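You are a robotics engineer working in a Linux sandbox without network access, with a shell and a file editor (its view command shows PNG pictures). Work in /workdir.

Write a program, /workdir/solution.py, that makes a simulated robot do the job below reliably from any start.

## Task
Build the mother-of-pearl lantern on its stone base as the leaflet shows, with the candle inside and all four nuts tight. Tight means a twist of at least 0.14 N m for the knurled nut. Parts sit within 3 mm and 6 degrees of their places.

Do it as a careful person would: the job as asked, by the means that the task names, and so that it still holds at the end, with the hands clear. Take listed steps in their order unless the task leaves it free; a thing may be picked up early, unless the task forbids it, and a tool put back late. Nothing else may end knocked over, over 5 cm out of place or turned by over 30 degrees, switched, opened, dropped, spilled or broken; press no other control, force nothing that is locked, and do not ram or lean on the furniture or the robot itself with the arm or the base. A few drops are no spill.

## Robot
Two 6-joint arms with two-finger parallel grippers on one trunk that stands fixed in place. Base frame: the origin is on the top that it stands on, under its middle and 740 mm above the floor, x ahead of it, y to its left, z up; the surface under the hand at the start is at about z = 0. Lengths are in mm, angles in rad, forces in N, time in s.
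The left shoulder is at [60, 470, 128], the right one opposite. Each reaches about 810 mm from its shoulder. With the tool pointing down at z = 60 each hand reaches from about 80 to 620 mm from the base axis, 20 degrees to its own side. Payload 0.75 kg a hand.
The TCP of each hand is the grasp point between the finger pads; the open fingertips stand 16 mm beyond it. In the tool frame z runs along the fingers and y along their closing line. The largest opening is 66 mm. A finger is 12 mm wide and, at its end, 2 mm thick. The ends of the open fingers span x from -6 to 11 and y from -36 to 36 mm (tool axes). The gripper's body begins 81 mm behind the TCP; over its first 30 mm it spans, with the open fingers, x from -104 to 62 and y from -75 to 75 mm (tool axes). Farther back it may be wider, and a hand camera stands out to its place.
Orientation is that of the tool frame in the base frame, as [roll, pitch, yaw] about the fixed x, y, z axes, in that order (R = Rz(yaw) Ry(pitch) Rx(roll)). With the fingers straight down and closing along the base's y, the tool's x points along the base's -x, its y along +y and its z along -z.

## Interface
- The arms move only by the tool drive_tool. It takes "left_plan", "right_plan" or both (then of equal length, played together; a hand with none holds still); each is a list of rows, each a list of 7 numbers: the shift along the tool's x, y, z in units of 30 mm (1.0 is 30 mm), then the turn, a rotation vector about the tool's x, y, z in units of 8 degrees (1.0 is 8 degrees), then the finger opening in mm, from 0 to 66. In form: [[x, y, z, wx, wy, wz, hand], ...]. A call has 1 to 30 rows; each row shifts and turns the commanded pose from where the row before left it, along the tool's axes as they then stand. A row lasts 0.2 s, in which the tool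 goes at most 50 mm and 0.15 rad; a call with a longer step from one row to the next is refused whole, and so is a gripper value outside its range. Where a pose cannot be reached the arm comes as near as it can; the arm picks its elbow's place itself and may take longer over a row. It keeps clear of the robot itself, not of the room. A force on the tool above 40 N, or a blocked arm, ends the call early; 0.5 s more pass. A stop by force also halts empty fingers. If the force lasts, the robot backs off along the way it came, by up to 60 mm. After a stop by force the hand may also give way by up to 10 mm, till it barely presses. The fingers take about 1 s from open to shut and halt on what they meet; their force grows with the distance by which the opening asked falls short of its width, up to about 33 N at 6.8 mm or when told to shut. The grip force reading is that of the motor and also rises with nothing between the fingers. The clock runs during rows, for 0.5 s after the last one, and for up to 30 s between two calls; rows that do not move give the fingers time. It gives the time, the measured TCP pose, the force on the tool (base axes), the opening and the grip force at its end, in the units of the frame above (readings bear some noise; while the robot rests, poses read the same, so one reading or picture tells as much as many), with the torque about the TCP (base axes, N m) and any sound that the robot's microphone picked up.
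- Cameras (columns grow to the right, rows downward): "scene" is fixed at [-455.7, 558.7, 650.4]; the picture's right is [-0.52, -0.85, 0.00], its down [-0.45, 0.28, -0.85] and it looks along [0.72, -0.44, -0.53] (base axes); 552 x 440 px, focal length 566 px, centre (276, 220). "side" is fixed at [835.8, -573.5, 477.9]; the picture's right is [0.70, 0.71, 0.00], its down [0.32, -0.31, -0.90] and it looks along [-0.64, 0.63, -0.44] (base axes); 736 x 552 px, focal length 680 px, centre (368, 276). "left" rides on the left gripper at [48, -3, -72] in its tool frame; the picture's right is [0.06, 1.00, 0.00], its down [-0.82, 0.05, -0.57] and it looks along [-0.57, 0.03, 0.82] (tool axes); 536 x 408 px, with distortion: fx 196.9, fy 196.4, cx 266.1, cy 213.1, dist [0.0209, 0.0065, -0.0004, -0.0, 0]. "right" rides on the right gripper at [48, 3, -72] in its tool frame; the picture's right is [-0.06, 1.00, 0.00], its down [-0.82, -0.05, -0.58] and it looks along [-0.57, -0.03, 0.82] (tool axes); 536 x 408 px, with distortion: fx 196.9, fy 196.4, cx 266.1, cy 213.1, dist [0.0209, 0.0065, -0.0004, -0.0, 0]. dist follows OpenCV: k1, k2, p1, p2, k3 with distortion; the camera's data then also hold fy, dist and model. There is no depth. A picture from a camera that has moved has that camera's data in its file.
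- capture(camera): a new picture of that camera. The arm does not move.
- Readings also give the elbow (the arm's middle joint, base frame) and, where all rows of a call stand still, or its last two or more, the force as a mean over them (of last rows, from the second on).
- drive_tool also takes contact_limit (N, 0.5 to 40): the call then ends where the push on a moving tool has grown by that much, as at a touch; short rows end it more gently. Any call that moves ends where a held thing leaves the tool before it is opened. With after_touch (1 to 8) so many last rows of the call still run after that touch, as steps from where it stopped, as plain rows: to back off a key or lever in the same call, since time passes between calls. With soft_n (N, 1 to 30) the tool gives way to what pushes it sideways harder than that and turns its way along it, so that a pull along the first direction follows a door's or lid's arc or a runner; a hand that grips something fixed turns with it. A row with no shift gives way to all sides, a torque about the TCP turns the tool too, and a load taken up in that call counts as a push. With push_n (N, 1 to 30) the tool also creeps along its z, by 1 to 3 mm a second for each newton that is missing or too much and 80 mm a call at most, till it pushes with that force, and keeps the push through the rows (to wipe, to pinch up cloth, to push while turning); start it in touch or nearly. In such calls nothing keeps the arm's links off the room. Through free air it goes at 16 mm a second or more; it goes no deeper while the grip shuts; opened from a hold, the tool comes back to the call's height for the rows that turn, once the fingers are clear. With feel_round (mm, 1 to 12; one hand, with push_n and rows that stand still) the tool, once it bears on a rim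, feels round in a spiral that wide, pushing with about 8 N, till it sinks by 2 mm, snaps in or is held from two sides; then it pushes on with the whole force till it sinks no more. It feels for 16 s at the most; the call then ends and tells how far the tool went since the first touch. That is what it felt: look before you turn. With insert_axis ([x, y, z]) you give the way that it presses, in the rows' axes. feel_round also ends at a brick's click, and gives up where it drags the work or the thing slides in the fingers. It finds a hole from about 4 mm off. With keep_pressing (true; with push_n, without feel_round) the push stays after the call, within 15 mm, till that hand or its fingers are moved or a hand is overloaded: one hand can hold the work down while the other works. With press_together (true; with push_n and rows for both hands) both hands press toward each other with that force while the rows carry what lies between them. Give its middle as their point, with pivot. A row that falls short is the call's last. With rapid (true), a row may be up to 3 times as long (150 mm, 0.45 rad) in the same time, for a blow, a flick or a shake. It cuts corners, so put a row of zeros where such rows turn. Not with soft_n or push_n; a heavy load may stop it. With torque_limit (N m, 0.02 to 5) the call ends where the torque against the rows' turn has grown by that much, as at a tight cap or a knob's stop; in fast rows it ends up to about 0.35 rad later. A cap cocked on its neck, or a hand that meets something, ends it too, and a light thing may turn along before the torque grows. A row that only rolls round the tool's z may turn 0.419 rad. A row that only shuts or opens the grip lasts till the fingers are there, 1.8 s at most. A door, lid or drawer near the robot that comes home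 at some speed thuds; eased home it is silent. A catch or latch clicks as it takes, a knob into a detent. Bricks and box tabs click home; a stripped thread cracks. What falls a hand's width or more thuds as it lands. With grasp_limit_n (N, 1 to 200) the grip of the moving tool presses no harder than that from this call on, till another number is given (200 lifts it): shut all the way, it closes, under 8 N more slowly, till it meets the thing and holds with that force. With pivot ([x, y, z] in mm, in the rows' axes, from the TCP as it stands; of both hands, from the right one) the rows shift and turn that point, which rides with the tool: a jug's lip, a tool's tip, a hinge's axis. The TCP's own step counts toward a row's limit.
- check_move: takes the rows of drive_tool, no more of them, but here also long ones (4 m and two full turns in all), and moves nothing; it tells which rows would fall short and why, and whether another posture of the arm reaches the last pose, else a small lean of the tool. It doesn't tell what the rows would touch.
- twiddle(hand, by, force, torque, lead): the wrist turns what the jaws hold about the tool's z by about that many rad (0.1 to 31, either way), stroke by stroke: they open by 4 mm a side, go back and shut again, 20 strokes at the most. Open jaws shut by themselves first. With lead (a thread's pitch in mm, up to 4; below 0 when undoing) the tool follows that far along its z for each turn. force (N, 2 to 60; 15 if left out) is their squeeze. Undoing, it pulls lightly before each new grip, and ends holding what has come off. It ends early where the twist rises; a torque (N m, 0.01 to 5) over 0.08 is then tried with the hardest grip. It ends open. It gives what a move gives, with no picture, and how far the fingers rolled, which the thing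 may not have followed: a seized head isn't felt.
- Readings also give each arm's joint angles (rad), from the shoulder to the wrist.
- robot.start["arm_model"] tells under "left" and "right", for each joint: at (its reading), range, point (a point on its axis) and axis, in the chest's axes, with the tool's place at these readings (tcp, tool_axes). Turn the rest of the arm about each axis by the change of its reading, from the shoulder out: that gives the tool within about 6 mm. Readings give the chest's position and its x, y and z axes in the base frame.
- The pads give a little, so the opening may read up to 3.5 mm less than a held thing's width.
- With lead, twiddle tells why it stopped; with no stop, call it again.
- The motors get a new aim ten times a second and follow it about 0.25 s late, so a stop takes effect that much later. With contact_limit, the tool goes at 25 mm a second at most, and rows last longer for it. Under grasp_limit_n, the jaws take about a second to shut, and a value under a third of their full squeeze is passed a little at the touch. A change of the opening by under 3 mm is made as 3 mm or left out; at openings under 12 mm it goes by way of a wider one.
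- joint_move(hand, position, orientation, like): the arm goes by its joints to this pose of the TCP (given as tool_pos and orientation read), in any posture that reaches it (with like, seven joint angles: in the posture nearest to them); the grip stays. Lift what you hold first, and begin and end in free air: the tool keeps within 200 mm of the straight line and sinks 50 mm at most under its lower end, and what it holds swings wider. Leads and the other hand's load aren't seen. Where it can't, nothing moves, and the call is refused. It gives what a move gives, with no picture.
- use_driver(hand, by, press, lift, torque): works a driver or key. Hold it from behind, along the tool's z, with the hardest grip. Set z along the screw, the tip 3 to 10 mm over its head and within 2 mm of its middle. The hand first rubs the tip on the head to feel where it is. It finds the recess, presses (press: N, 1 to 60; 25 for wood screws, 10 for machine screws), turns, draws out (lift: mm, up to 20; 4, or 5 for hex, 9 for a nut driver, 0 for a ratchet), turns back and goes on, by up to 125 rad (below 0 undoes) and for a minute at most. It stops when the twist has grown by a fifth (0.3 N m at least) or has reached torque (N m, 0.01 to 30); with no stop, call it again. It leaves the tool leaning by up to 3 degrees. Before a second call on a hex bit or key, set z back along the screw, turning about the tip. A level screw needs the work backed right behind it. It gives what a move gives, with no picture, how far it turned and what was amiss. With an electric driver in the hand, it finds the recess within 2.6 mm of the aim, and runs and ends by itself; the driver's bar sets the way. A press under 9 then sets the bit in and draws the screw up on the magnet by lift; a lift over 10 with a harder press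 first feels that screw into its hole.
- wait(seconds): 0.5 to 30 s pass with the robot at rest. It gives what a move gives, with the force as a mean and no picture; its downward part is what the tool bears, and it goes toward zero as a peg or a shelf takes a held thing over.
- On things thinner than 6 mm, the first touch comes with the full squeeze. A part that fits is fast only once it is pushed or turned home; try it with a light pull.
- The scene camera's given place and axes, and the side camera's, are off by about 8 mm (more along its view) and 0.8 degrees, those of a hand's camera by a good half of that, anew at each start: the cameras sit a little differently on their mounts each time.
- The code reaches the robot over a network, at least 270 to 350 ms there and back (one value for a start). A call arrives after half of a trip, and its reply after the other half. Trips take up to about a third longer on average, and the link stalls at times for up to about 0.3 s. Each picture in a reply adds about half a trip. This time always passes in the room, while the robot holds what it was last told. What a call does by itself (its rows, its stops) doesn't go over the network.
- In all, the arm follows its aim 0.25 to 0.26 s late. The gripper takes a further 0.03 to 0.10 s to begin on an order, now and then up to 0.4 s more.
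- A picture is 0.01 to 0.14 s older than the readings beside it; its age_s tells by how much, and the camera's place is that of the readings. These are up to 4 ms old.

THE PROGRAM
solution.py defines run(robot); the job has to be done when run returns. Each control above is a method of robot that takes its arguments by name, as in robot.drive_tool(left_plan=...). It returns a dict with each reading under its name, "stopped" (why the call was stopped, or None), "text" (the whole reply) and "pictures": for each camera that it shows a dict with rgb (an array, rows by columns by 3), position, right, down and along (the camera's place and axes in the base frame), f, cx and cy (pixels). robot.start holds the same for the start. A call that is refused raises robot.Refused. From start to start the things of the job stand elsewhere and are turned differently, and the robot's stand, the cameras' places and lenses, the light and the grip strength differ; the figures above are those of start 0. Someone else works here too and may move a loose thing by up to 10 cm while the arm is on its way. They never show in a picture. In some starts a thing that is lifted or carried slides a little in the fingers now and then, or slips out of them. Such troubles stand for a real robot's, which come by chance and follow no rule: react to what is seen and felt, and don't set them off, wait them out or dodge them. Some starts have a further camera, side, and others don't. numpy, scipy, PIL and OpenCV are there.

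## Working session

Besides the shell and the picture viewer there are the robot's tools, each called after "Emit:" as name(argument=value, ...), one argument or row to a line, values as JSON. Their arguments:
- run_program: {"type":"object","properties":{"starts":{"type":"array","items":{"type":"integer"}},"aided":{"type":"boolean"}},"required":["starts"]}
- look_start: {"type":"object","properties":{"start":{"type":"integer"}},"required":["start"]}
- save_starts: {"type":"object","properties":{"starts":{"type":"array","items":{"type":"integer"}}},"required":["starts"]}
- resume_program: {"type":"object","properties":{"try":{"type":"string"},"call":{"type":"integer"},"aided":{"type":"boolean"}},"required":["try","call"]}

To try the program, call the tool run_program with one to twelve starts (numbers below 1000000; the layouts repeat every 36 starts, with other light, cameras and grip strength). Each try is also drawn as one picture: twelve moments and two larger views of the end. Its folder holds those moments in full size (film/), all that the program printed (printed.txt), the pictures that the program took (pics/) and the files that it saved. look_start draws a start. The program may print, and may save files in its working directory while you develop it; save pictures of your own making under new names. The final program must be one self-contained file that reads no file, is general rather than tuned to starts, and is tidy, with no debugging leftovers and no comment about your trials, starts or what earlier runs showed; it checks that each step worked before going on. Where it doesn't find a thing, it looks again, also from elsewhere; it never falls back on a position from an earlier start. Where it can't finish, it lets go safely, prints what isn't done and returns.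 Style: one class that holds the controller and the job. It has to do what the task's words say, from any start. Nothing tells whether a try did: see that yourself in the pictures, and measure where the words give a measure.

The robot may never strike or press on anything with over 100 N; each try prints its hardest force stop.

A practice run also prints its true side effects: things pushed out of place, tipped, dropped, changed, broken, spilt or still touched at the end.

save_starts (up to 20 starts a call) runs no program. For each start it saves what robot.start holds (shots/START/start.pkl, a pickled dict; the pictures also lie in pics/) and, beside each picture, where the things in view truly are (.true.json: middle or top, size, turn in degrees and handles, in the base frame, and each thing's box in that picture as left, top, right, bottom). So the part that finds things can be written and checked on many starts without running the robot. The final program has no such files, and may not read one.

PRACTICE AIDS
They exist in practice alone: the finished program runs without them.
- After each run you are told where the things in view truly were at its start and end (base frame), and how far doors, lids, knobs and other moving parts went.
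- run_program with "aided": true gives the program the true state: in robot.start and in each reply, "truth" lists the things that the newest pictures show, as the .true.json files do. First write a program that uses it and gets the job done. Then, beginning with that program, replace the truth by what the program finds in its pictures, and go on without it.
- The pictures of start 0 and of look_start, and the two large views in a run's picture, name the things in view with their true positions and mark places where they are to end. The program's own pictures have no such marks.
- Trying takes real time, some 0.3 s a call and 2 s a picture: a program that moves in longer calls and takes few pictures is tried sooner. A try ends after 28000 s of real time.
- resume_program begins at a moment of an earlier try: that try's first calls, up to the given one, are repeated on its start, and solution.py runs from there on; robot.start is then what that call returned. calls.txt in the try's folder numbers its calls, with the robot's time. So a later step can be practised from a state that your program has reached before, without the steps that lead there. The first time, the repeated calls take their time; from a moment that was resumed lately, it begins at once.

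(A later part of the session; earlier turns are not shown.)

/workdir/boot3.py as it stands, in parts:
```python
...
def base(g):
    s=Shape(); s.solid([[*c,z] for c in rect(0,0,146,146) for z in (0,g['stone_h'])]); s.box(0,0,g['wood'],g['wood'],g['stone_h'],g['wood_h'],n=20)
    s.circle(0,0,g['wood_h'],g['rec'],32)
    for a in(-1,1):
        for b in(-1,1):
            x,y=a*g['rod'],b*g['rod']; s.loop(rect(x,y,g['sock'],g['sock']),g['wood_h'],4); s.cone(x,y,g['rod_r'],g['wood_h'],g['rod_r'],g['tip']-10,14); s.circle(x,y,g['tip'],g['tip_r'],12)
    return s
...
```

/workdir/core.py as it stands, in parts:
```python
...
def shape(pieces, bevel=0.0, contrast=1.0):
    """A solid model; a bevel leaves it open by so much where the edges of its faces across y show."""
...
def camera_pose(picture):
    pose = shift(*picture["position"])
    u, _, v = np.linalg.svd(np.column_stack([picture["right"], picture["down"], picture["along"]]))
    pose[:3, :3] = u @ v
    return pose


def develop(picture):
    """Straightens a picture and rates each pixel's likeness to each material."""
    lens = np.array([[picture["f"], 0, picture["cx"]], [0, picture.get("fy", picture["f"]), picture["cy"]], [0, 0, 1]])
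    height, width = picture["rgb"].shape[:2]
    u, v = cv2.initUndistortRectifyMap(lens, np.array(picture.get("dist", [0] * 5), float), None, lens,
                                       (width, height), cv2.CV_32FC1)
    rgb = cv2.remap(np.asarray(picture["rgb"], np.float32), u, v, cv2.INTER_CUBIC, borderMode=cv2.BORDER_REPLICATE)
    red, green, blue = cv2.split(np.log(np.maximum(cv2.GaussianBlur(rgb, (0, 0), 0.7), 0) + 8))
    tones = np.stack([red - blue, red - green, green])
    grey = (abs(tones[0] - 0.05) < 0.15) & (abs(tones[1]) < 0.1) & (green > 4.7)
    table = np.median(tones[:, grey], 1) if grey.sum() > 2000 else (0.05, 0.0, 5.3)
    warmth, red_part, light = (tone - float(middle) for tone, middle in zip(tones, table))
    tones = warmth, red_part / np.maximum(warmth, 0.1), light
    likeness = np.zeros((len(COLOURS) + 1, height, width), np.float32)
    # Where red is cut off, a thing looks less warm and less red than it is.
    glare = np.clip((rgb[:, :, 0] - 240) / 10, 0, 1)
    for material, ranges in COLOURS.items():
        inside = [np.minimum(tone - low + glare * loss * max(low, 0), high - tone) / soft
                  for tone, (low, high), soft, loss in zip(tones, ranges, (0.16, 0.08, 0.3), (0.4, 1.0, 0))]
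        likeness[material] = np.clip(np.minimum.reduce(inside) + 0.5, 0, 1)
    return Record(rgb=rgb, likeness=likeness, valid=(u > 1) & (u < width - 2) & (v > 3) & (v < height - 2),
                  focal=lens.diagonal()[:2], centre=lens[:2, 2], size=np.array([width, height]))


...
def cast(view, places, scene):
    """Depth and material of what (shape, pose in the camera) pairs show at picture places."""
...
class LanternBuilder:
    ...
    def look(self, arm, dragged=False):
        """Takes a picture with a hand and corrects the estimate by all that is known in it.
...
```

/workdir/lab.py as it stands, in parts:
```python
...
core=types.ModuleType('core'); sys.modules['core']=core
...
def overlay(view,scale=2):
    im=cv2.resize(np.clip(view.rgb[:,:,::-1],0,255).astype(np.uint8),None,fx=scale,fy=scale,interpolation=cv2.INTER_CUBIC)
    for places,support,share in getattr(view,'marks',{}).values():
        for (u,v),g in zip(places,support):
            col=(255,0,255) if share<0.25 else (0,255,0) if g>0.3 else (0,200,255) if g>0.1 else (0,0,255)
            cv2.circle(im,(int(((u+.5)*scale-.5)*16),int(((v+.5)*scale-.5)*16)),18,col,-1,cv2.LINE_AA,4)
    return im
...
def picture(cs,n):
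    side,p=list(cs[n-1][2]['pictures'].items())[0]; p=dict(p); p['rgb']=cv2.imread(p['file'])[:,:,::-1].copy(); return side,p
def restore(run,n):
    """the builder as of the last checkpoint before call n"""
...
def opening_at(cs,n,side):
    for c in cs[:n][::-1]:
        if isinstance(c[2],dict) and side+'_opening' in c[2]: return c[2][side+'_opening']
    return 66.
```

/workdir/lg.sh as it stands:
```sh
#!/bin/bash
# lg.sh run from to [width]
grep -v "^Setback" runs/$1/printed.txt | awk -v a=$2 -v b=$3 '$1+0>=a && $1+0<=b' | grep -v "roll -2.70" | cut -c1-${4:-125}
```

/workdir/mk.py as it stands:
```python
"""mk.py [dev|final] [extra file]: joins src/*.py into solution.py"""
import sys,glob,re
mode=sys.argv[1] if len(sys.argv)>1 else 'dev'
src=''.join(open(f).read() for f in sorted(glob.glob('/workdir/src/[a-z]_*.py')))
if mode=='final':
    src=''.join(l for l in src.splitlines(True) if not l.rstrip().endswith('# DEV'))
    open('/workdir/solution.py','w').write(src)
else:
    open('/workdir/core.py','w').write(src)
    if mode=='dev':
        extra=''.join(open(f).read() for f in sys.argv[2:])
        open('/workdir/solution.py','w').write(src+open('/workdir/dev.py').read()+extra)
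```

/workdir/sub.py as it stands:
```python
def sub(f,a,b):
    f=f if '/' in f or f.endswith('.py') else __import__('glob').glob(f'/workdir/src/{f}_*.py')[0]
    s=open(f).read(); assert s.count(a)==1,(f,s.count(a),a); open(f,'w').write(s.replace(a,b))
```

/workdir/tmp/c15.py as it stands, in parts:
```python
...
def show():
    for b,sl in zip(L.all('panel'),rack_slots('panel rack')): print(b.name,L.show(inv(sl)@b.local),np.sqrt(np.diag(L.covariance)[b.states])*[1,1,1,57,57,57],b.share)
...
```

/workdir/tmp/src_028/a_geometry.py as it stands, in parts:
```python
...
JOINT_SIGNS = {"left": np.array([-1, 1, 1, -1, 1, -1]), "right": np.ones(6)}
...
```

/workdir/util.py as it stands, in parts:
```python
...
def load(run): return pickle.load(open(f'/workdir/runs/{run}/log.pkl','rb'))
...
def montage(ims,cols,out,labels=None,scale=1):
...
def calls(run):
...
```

View /workdir/tmp/a.jpg

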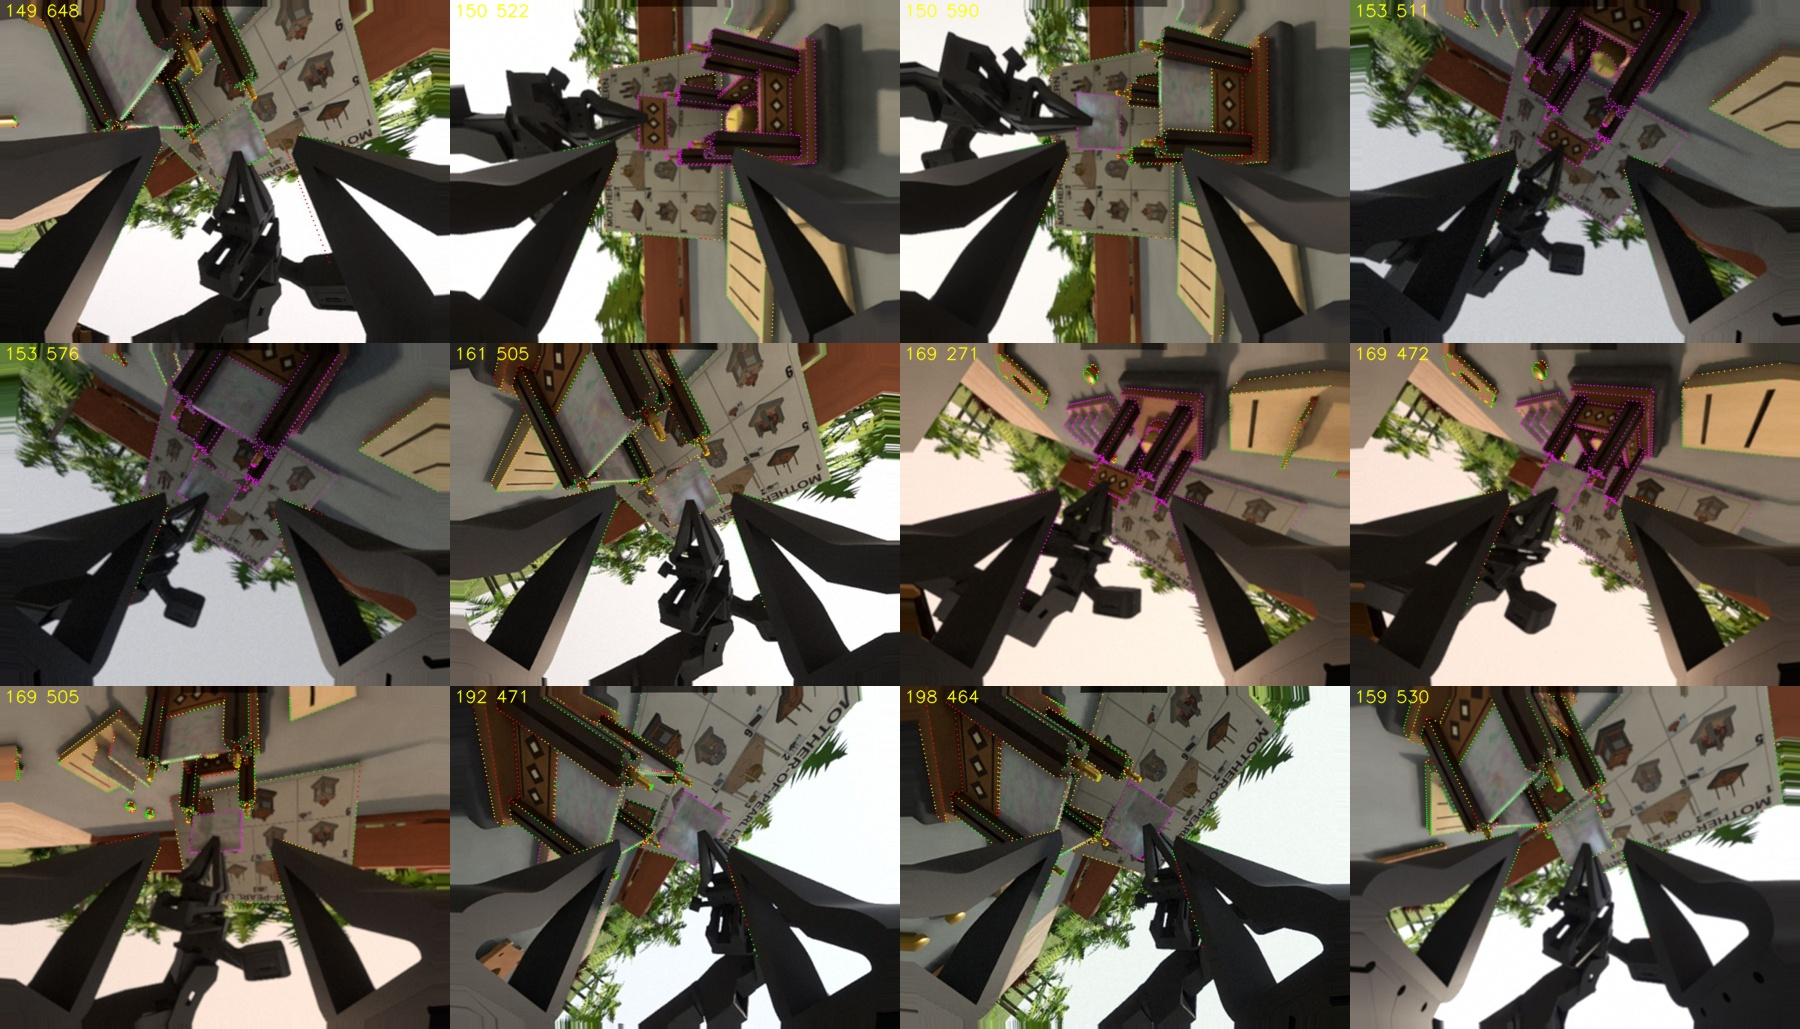

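```bash
cd /workdir; cat > tmp/st3.py <<'E'
import sys; sys.path[:0]=['/workdir']
from lab import *
rng=np.random.default_rng(0)
out=[]
for d in sorted(glob.glob('runs/02[468]_start*')):
    run=d.split('/')[1]
    try: cs=calls(run)[1]
    except Exception as e: print(run,e); continue
    caps=[n for n in range(1,len(cs)+1) if cs[n-1][0]=='capture']
    for n in list(rng.choice(caps,25,replace=False))+caps[:16:4]:
        side,p=picture(cs,n); rgb=p['rgb'].astype(np.float32)
        red, green, blue = cv2.split(np.log(np.maximum(cv2.GaussianBlur(rgb, (0, 0), 0.7), 0) + 8))
        tones = np.stack([red - blue, red - green, green])
        hue=(abs(tones[0] - 0.05) < 0.15) & (abs(tones[1]) < 0.1)
        grey = hue & (green > 4.7)
        old=np.median(tones[:,grey],1) if grey.sum()>2000 else np.array((0.05,0,5.3))
        r,c=np.mgrid[:408,:536]
        z=p['right'][2]*(c-p['cx'])/p['f']+p['down'][2]*(r-p['cy'])/p['f']+p['along'][2]
        g=hue&(z<-0.2)&(green>4.3)
        if g.sum()>2000:
            g&=green>np.percentile(green[g],90)-0.6
            new=np.median(tones[:,g],1)
        else: new=np.array((0.05,0,5.3))
        out.append((run,n,side,old,new,grey.sum(),g.sum(),n in caps[:16]))
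pickle.dump(out,open('tmp/st3.pkl','wb'))
D=np.array([o[4]-o[3] for o in out]); print(len(D)); print(np.percentile(D,[0,1,5,25,50,75,95,99,100],axis=0))
print('new',np.percentile([o[4] for o in out],[0,1,5,25,50,75,95,99,100],axis=0)); print('count',np.percentile([o[6] for o in out],[0,1,5,25,50]))
S=np.array([o[4]-o[3] for o in out if o[7]]); print('survey',np.percentile(S,[0,5,50,95,100],axis=0))
E
time python tmp/st3.py
```

```text
1044
[[-0.09 -0.08 -0.95]
 [-0.03 -0.02 -0.63]
 [-0.01 -0.01 -0.18]
 [-0.   -0.   -0.02]
 [-0.   -0.   -0.01]
 [ 0.    0.   -0.  ]
 [ 0.01  0.01  0.01]
 [ 0.05  0.01  0.03]
 [ 0.13  0.07  0.1 ]]
new [[-0.06 -0.07  4.5 ]
 [-0.02 -0.04  4.75]
 [ 0.   -0.03  4.86]
 [ 0.04 -0.01  5.03]
 [ 0.06  0.01  5.12]
 [ 0.09  0.02  5.2 ]
 [ 0.12  0.04  5.29]
 [ 0.14  0.05  5.36]
 [ 0.19  0.08  5.45]]
count [  900.   20886.77 34612.3  58588.75 72503.5 ]
survey [[-0.   -0.   -0.06]
 [-0.   -0.   -0.02]
 [ 0.    0.   -0.  ]
 [ 0.    0.    0.  ]
 [ 0.01  0.    0.01]]
real	0m21.889s
user	0m20.037s
sys	0m0.992s
```

```bash
cd /workdir; cp -r src tmp/src_028b; python - <<'E'
from sub import sub
sub('c','''    grey = (abs(tones[0] - 0.05) < 0.15) & (abs(tones[1]) < 0.1) & (green > 4.7)
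    table = np.median(tones[:, grey], 1) if grey.sum() > 2000 else (0.05, 0.0, 5.3)
''','''    rows, columns = np.ogrid[:height, :width]
    slopes = camera_pose(picture)[2, :3] @ inv(lens)
    downward = slopes[0] * columns + slopes[1] * rows + slopes[2] < -0.2  # the sky is grey, too
    grey = downward & (abs(tones[0] - 0.05) < 0.15) & (abs(tones[1]) < 0.1) & (green > 4.3)
    table = np.array([0.05, 0.0, 5.2])
    if grey.sum() > 2000:
        table = np.median(tones[:, grey & (green > np.percentile(green[grey], 90) - 0.6)], 1)
''')
sub('c','''    return Record(rgb=rgb, likeness''','''    rgb *= np.exp(max(5.1 - float(table[2]), 0))
    return Record(rgb=rgb, likeness''')
sub('c','''"""Straightens a picture and rates each pixel's likeness to each material."""''','''"""Straightens a picture, brightens it if the table is dim, and rates each pixel's likeness to each material."""''')
E
grep -n "^def inv\|^inv\|import" src/a_geometry.py; python mk.py core; cat > tmp/st4.py <<'E'
import sys; sys.path[:0]=['/workdir']
from lab import *
cases=[('024_start149',642),('024_start150',515),('024_start150',583),('024_start153',505),('024_start153',570),('024_start161',499),('026_start169',262),('026_start169',463),('026_start169',495),('028_start192',464),('028_start198',457),('024_start159',522)]
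ims=[];names=[]
for run,n0 in cases:
    cs=calls(run)[1]; L=restore(run,n0+1)
    class R:
        n0=0; calls=[]
        def capture(s,camera): return dict(pictures={camera:picture(cs,s.n)[1]})
    L.robot=R(); holder=next(a for a in L.arms.values() if a.held); part=holder.held; g0=part.local; res=[]; first=None
    for n in range(n0+1,n0+40):
        name,kw,out=cs[n-1]
        if name=='capture':
            L.robot.n=n; a=L.arms[kw['camera']]; a.opening=opening_at(cs,n,a.side); a.travelled=[]
            v=L.look(a)
            if a is not holder:
                res.append('%.2f/%.2f'%(part.share or 0,L.base.group_share or 0)); first=first if first is not None else overlay(v); last=L.show(inv(g0)@part.local)
        elif isinstance(out,dict) and holder.side+'_opening' in out:
            for b in L.arms.values(): b.joints=np.delete(out[b.side+'_joint angles'],2)*JOINT_SIGNS[b.side]
            if out[holder.side+'_opening']>8: break
    print(run,n0,part.kind,*res,last)
    ims.append(first[100:560,250:830]); names.append(f'{run[-3:]} {n0}')
montage(ims,4,'/workdir/tmp/a.jpg',names,0.75)
E
python tmp/st4.py
```

```text
8:import itertools
9:from types import SimpleNamespace as Record
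11:import cv2
12:import numpy as np
13:from numpy.linalg import inv, norm
14:from scipy.spatial import ConvexHull
15:from scipy.spatial.transform import Rotation
024_start149 642 pane 0.54/0.51 0.52/0.54 0.54/0.55 0.55/0.57 0.46/0.52 (0.1 0.1 0.8 | 0.2 0.1 -0.2)
024_start150 515 panel 0.61/0.38 0.70/0.40 0.71/0.39 0.66/0.40 0.27/0.38 (0.3 -0.3 -0.1 | -0.4 -0.5 0.2)
024_start150 583 pane 0.66/0.48 0.53/0.48 0.52/0.49 0.46/0.49 0.65/0.47 (-1.0 -0.2 0.8 | -0.1 1.3 -0.2)
024_start153 505 panel 0.47/0.40 0.51/0.40 0.48/0.41 0.38/0.41 0.29/0.36 (0.7 -0.6 -0.9 | -0.7 -1.1 -0.0)
024_start153 570 pane 0.44/0.44 0.36/0.44 0.40/0.43 0.45/0.43 0.47/0.39 (-1.2 -0.3 0.3 | -0.1 1.2 -0.2)
024_start161 499 pane 0.68/0.58 0.66/0.61 0.64/0.60 0.54/0.58 0.58/0.56 (-0.2 0.0 0.4 | -0.0 1.0 0.2)
026_start169 262 panel 0.15/0.24 0.19/0.28 0.26/0.25 0.27/0.27 0.20/0.21 (-0.0 0.5 0.9 | 0.7 0.5 -0.3)
026_start169 463 pane 0.44/0.23 0.42/0.24 0.44/0.21 0.30/0.20 0.48/0.21 (0.5 -0.3 1.0 | 0.0 -0.2 -0.3)
026_start169 495 pane 0.63/0.47 0.69/0.48 0.56/0.47 0.58/0.46 0.74/0.48 (-0.5 -0.1 0.2 | 0.2 0.6 -0.5)
028_start192 464 pane 0.49/0.45 0.39/0.48 0.49/0.48 0.48/0.48 0.47/0.47 (-1.8 -0.2 1.4 | 0.1 1.5 -0.3)
028_start198 457 pane 0.60/0.50 0.51/0.49 0.62/0.50 0.57/0.52 0.59/0.51 0.56/0.53 0.63/0.52 0.62/0.50 0.61/0.50 0.60/0.49 0.60/0.51 (1.3 -0.9 0.8 | -0.3 -1.1 -1.0)
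024_start159 522 pane 0.41/0.51 0.39/0.52 0.39/0.51 0.38/0.51 0.41/0.51 0.38/0.48 0.46/0.49 0.56/0.46 (0.7 -0.2 -0.3 | -0.1 -1.4 -0.3)
```

View /workdir/tmp/a.jpg

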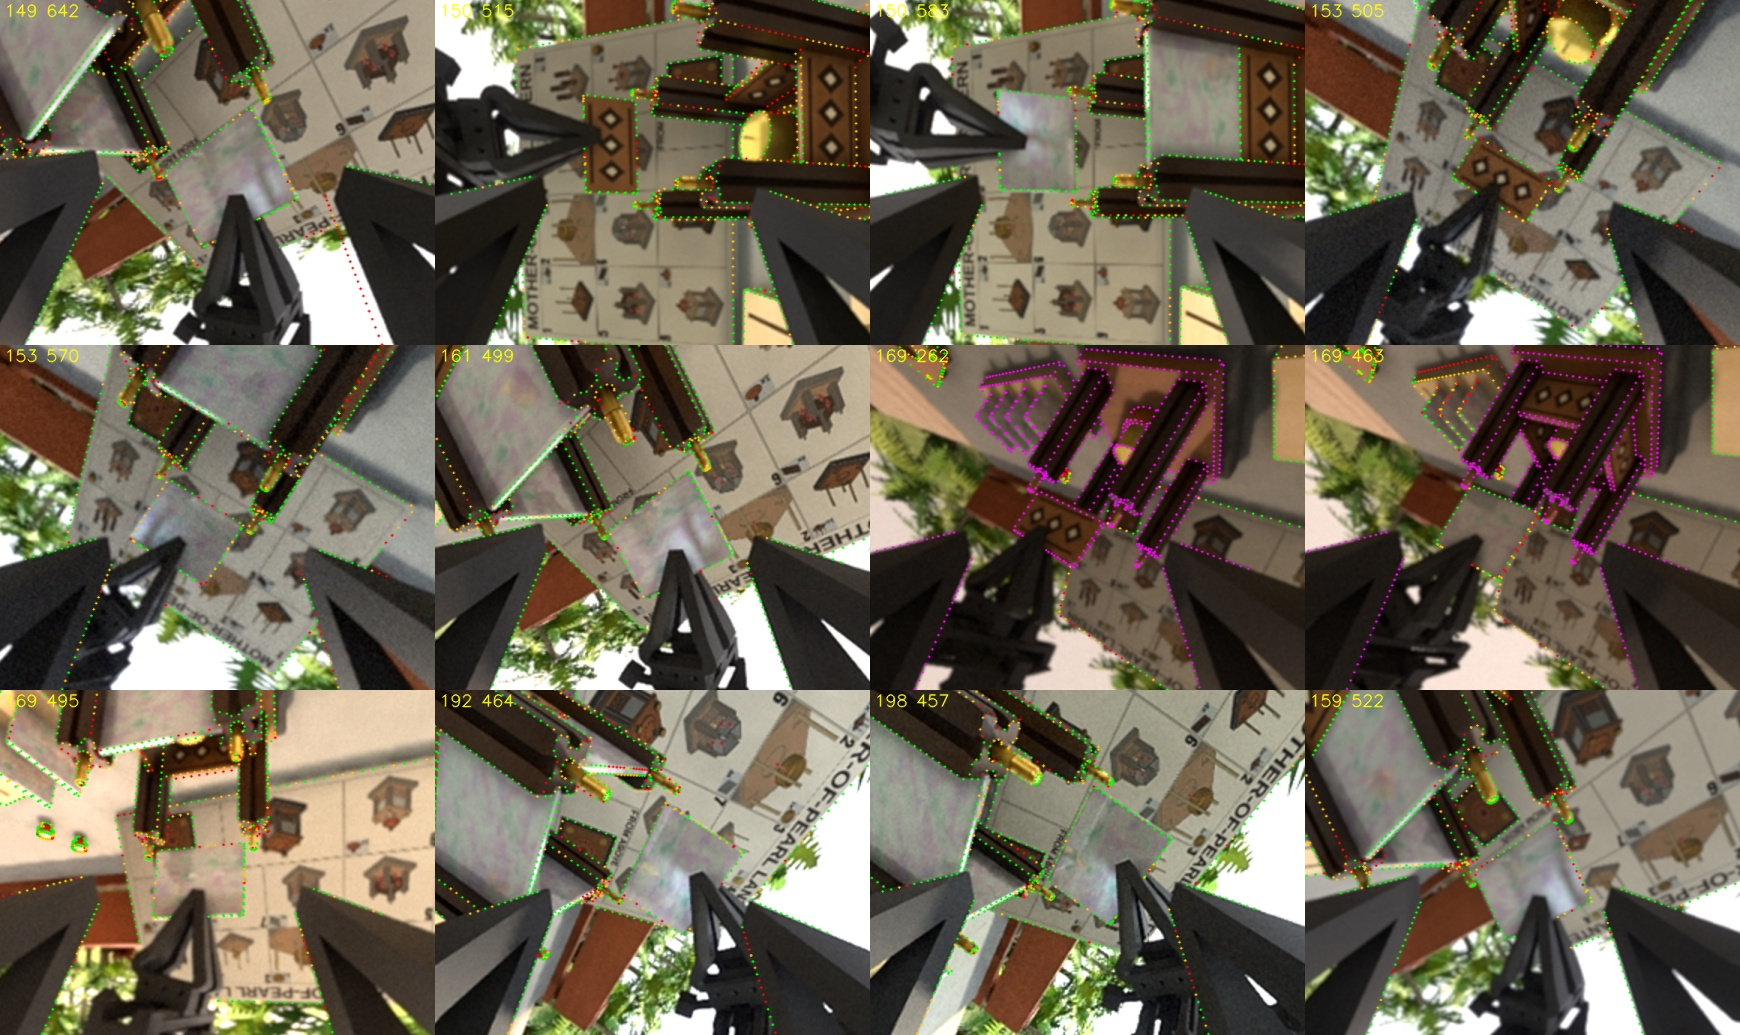

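```bash
cd /workdir; cat > tmp/st5.py <<'E'
import sys; sys.path[:0]=['/workdir']
from lab import *
out=pickle.load(open('tmp/st3.pkl','rb'))
import collections
G=collections.defaultdict(list)
for o in out: G[o[0],o[2]].append((*o[4],o[6]))
for k,v in G.items():
    v=np.array(v); m=np.median(v,0)
    if m[0]>0.125 or m[1]>0.04 or m[0]<0.02 or m[1]<-0.03: print(k,len(v),m,v.std(0),v[:,3].min())
cs=calls('026_start169')[1]
for n in (271,472,505):
    side,p=picture(cs,n); rgb=p['rgb'].astype(np.float32)
    red, green, blue = cv2.split(np.log(np.maximum(cv2.GaussianBlur(rgb, (0, 0), 0.7), 0) + 8))
    tones = np.stack([red - blue, red - green, green])
    r,c=np.mgrid[:408,:536]
    z=p['right'][2]*(c-p['cx'])/p['f']+p['down'][2]*(r-p['cy'])/p['f']+p['along'][2]
    g=(z<-0.2)&(green>4.3)
    print(np.histogram(tones[0][g],np.arange(-0.1,0.8,0.05))[0]); print(np.histogram(tones[1][g],np.arange(-0.1,0.4,0.025))[0])
E
python tmp/st5.py
```

```text
('026_start168', 'left') 16 [    0.01    -0.03     5.08 87652.5 ] [    0.02     0.01     0.11 16479.77] 49951.0
('026_start169', 'right') 21 [    0.13     0.04     5.03 62651.  ] [    0.01     0.01     0.08 23553.36] 28983.0
('026_start169', 'left') 8 [   0.18    0.07    4.74 4610.5 ] [    0.04     0.02     0.24 10476.62] 900.0
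('026_start170', 'left') 13 [    0.13     0.03     4.98 49001.  ] [    0.01     0.01     0.15 27967.39] 27345.0
('026_start171', 'right') 11 [    0.01    -0.02     5.08 74203.  ] [    0.01     0.01     0.08 20742.32] 53732.0
('026_start171', 'left') 18 [    0.01    -0.03     5.11 77178.  ] [    0.01     0.01     0.06 21400.09] 30544.0
('026_start175', 'right') 16 [    0.05    -0.03     5.1  76050.5 ] [    0.02     0.01     0.09 15033.31] 45674.0
('026_start176', 'right') 9 [    0.11     0.04     5.12 60569.  ] [    0.01     0.       0.04 11204.32] 48433.0
('026_start177', 'left') 18 [    0.01    -0.02     5.18 61580.  ] [    0.02     0.01     0.13 23591.01] 29787.0
('026_start179', 'right') 16 [    0.      -0.03     5.26 86055.  ] [    0.01     0.01     0.06 17782.1 ] 53492.0
('026_start179', 'left') 13 [    0.01    -0.03     5.17 78622.  ] [    0.01     0.01     0.09 12460.1 ] 59537.0
('028_start181', 'left') 13 [    0.01    -0.02     5.28 76601.  ] [    0.01     0.01     0.07 22670.03] 52164.0
('028_start214', 'right') 18 [   -0.01    -0.03     5.16 88149.  ] [    0.01     0.01     0.06 18255.84] 56276.0
[    0     0     0     0     1  1158  7641 15594  8193   930  1311  3127   557  2463  8121  3014  1358]
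[   12    16    10    30    42    51  1010  2959 17364 10179  1403  1023  2526 11560  3254   369   219   296   604]
[    0     0     0     0     0  1047  7246 14673  8035   972  1231  3329   614  4535  8142  1299   642]
[   10    13    14    30    45    57   959  2895 16640  9290  1571  1043  2142 14825  1174   178   109   140   399]
[    0     0     0     0     7  3233 21722 27420 13090  2916  1420  3747   850  2372  2175   776   310]
[   46    49    63   167   272   388  2151 10553 34796 15864  3566  2027  2468  6053  1133   316   187   124   113]
```

```bash
cd /workdir; python - <<'E'
from sub import sub
sub('c','''    downward = slopes[0] * columns + slopes[1] * rows + slopes[2] < -0.2  # the sky is grey, too
    grey = downward & (abs(tones[0] - 0.05) < 0.15) & (abs(tones[1]) < 0.1) & (green > 4.3)
    table = np.array([0.05, 0.0, 5.2])
    if grey.sum() > 2000:
        table = np.median(tones[:, grey & (green > np.percentile(green[grey], 90) - 0.6)], 1)
''','''    below_sky = slopes[0] * columns + slopes[1] * rows + slopes[2] < -0.2
    table = table_tones(tones[:, below_sky & (green > 4.3)][:, ::3])
''')
sub('c','''def develop(picture):''','''def table_tones(tones):
    """Of the tones of some pixels, those of the bare table: the bright grey, whatever the camera's colour cast."""
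    table = np.array([0.1, 0.03, 5.2])
    for _ in range(3):
        grey = tones[:, (abs(tones[0] - table[0]) < 0.15) & (abs(tones[1] - table[1]) < 0.1)]
        if grey.shape[1] > 200:
            table = np.median(grey[:, grey[2] > np.percentile(grey[2], 90) - 0.6], 1)
    return table


def develop(picture):''')
E
python mk.py core; python tmp/st4.py; cat > tmp/st6.py <<'E'
import sys; sys.path[:0]=['/workdir']
from lab import *
import core,collections
last=[None]; of=core.table_tones
def tt(t): last[0]=of(t); return last[0]
core.table_tones=tt
out=pickle.load(open('tmp/st3.pkl','rb')); G=collections.defaultdict(list); cur=None
for o in out:
    if o[0]!=cur: cur=o[0]; cs=calls(cur)[1]
    develop(picture(cs,o[1])[1]); G[o[0],o[2]].append((*last[0],*(last[0]-o[4]),o[1]))
for k,v in G.items():
    v=np.array(v); m=np.median(v,0); bad=v[abs(v[:,:2]-m[:2]).max(1)>0.06]
    if len(bad) or abs(m[3:6]).max()>0.02: print(k,m[:6],bad[:,[0,1,2,6]].tolist())
E
python tmp/st6.py | cut -c1-300
```

```text
024_start149 642 pane 0.52/0.50 0.52/0.52 0.51/0.53 0.53/0.56 0.47/0.51 (0.1 0.1 0.8 | 0.2 0.0 -0.1)
024_start150 515 panel 0.63/0.39 0.73/0.41 0.73/0.40 0.68/0.41 0.33/0.39 (0.1 -0.2 0.4 | -0.2 -0.1 0.2)
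024_start150 583 pane 0.64/0.49 0.53/0.48 0.50/0.49 0.48/0.49 0.64/0.48 (-1.3 -0.2 0.9 | -0.1 1.7 -0.2)
024_start153 505 panel 0.47/0.40 0.51/0.40 0.48/0.41 0.38/0.40 0.29/0.36 (0.7 -0.6 -0.8 | -0.7 -1.2 -0.0)
024_start153 570 pane 0.45/0.44 0.36/0.44 0.40/0.43 0.45/0.43 0.47/0.39 (-1.2 -0.3 0.3 | -0.1 1.2 -0.2)
024_start161 499 pane 0.63/0.55 0.61/0.59 0.61/0.58 0.52/0.56 0.56/0.55 (-0.1 0.0 0.4 | -0.1 1.0 0.3)
026_start169 262 panel 0.32/0.42 0.30/0.41 0.41/0.42 0.35/0.43 0.41/0.40 (-0.8 0.1 -6.5 | 0.1 1.6 -0.3)
026_start169 463 pane 0.62/0.38 0.54/0.40 0.65/0.39 0.53/0.39 0.76/0.40 (0.3 -0.1 0.7 | 0.3 0.4 -0.3)
026_start169 495 pane 0.53/0.46 0.58/0.47 0.51/0.46 0.48/0.45 0.48/0.44 (-0.2 -0.1 0.2 | 0.2 0.3 -0.5)
028_start192 464 pane 0.48/0.45 0.39/0.48 0.48/0.48 0.48/0.48 0.47/0.47 (-1.8 -0.2 1.4 | 0.1 1.5 -0.3)
028_start198 457 pane 0.60/0.50 0.51/0.49 0.61/0.50 0.57/0.52 0.60/0.51 0.56/0.53 0.63/0.52 0.62/0.50 0.61/0.50 0.60/0.49 0.60/0.51 (1.3 -0.9 0.8 | -0.3 -1.1 -1.0)
024_start159 522 pane 0.40/0.50 0.38/0.51 0.38/0.51 0.39/0.51 0.40/0.50 0.36/0.48 0.45/0.49 0.56/0.46 (0.7 -0.2 -0.3 | -0.1 -1.4 -0.3)
('024_start144', 'left') [ 0.05 -0.01  5.14  0.    0.    0.  ] [[0.11746597290039062, 0.01210927963256836, 5.037222385406494, 807.0]]
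('024_start148', 'right') [ 0.09  0.02  5.13  0.    0.   -0.  ] [[0.15321063995361328, 0.053320884704589844, 5.118889808654785, 558.0]]
('024_start150', 'right') [ 0.11  0.01  5.07  0.01  0.   -0.03] [[0.19992542266845703, 0.041832923889160156, 5.006217956542969, 592.0]]
('024_start152', 'left') [ 0.11  0.03  5.12  0.    0.   -0.  ] [[0.19902944564819336, 0.05791425704956055, 5.053370952606201, 441.0]]
('024_start155', 'right') [ 0.05  0.    5.17 -0.   -0.    0.  ] [[0.11990165710449219, 0.02913808822631836, 5.245616436004639, 45.0]]
('024_start157', 'left') [0.1  0.03 5.23 0.   0.   0.  ] [[0.01743173599243164, -0.01054525375366211, 4.593130588531494, 891.0], [0.012502908706665039, -0.010952234268188477, 4.89458703994751, 1071.0]]
('024_start159', 'left') [ 0.05  0.01  5.08 -0.    0.    0.  ] [[-0.030783653259277344, -0.030650615692138672, 4.911496639251709, 816.0]]
('024_start164', 'left') [ 0.08  0.03  5.13  0.    0.   -0.  ] [[0.00919961929321289, -0.0036101341247558594, 4.911334037780762, 580.0]]
('026_start168', 'left') [ 0.01 -0.03  5.09 -0.   -0.   -0.  ] [[-0.06551170349121094, -0.06745100021362305, 4.847195148468018, 595.0]]
('026_start169', 'right') [ 0.13  0.04  5.02  0.    0.   -0.  ] [[0.20490813255310059, 0.07471942901611328, 4.81240177154541, 513.0]]
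('026_start169', 'left') [0.25 0.11 4.98 0.07 0.04 0.29] []
('026_start174', 'right') [ 0.05  0.01  5.23  0.    0.   -0.  ] [[0.12290024757385254, 0.0167844295501709, 5.424227714538574, 674.0]]
('026_start175', 'right') [ 0.05 -0.03  5.1  -0.   -0.    0.  ] [[0.10746002197265625, 0.0047245025634765625, 5.041077136993408, 548.0]]
('028_start192', 'left') [ 0.02 -0.02  5.09  0.   -0.   -0.  ] [[0.10216283798217773, 0.02346324920654297, 4.770386695861816, 483.0]]
('028_start194', 'left') [ 0.03 -0.    5.15  0.   -0.    0.  ] [[0.2680037021636963, 0.04188990592956543, 5.514552116394043, 414.0]]
('028_start215', 'right') [ 0.1   0.04  5.01  0.    0.   -0.01] [[0.1631922721862793, 0.061751365661621094, 4.934473991394043, 589.0]]
```

```bash
cd /workdir; python - <<'E'
import sys; sys.path[:0]=['/workdir']
from lab import *
a=cv2.imread('tmp/a.jpg'); h,w=a.shape[:2]; t=cv2.resize(a[h//3:2*h//3,w//2:3*w//4],None,fx=2,fy=2,interpolation=cv2.INTER_CUBIC)
b=cv2.imread('runs/028_start194/o0414.jpg'); b=cv2.resize(b,(t.shape[1],t.shape[0]))
cv2.imwrite('tmp/a.jpg',np.hstack([t,b]))
E
./lg.sh 026_start169 255 296
```

```text
 257 confirm 0.5942647663345387 0.8382010582056474
 259 take miss [0.9 0.8 0.4] [-0.1  0.2 -0.1] share 0.34
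 260 gripped 2.9 of 4.0 29.6
 262 held (-0.9 -0.0 -0.7 | 0.0 -0.5 -0.0) share 0.62
 262 LEAVE panel 1 right tilt -7 [291. -96.  36.] seat 1 q [ 1.04  0.42  1.51 -0.1   1.37 -0.5 ] cost 2.9 drop 6
 271   to 104.2: (-0.0 -0.7 104.1 | -0.1 0.3 -0.0) share 0.21 (0.1 -0.0 -0.0 | 0.0 -0.3 -0.1)
 274   to 94.2: (-0.8 -0.3 94.6 | 0.1 1.1 -0.0) share 0.26 (0.1 -0.0 0.4 | 0.2 -1.1 -0.1)
 277   to 82.2: (-0.7 -0.1 82.4 | 0.3 1.3 -0.1) share 0.24 (0.5 -0.1 0.4 | 0.4 -1.3 -0.1)
 280   to 6.0: (-0.9 -0.1 6.4 | 0.4 1.4 -0.5) share 0.09 (0.5 -0.1 0.3 | 0.4 -1.2 -0.1)
 283 left (-0.0 -0.2 -0.0 | 0.0 -0.0 -0.6) share 0.65
 284 left (-0.0 -0.2 -0.0 | 0.0 -0.0 -0.6) share 0.20
 284 TAKE panel 2 right tilt 12 [306.  73.   5.] seat None q [ 1.19  0.93  0.7  -0.21  1.44  1.04] cost 0.8 drop 0
 289 confirm 0.5546977123328893 0.798234148047095
 291 take miss [ 1.6  0.2 -0.7] [-0.1  0.2  0.1] share 0.44
 292 gripped 2.9 of 4.0 29.8
 294 held (-2.1 -0.1 -0.6 | -0.3 -0.5 -0.0) share 0.54
 294 LEAVE panel 2 right tilt 11 [379. -95.  36.] seat 3 q [ 0.82  0.46  1.45  0.11  1.14 -0.8 ] cost 6.6 drop 22
```

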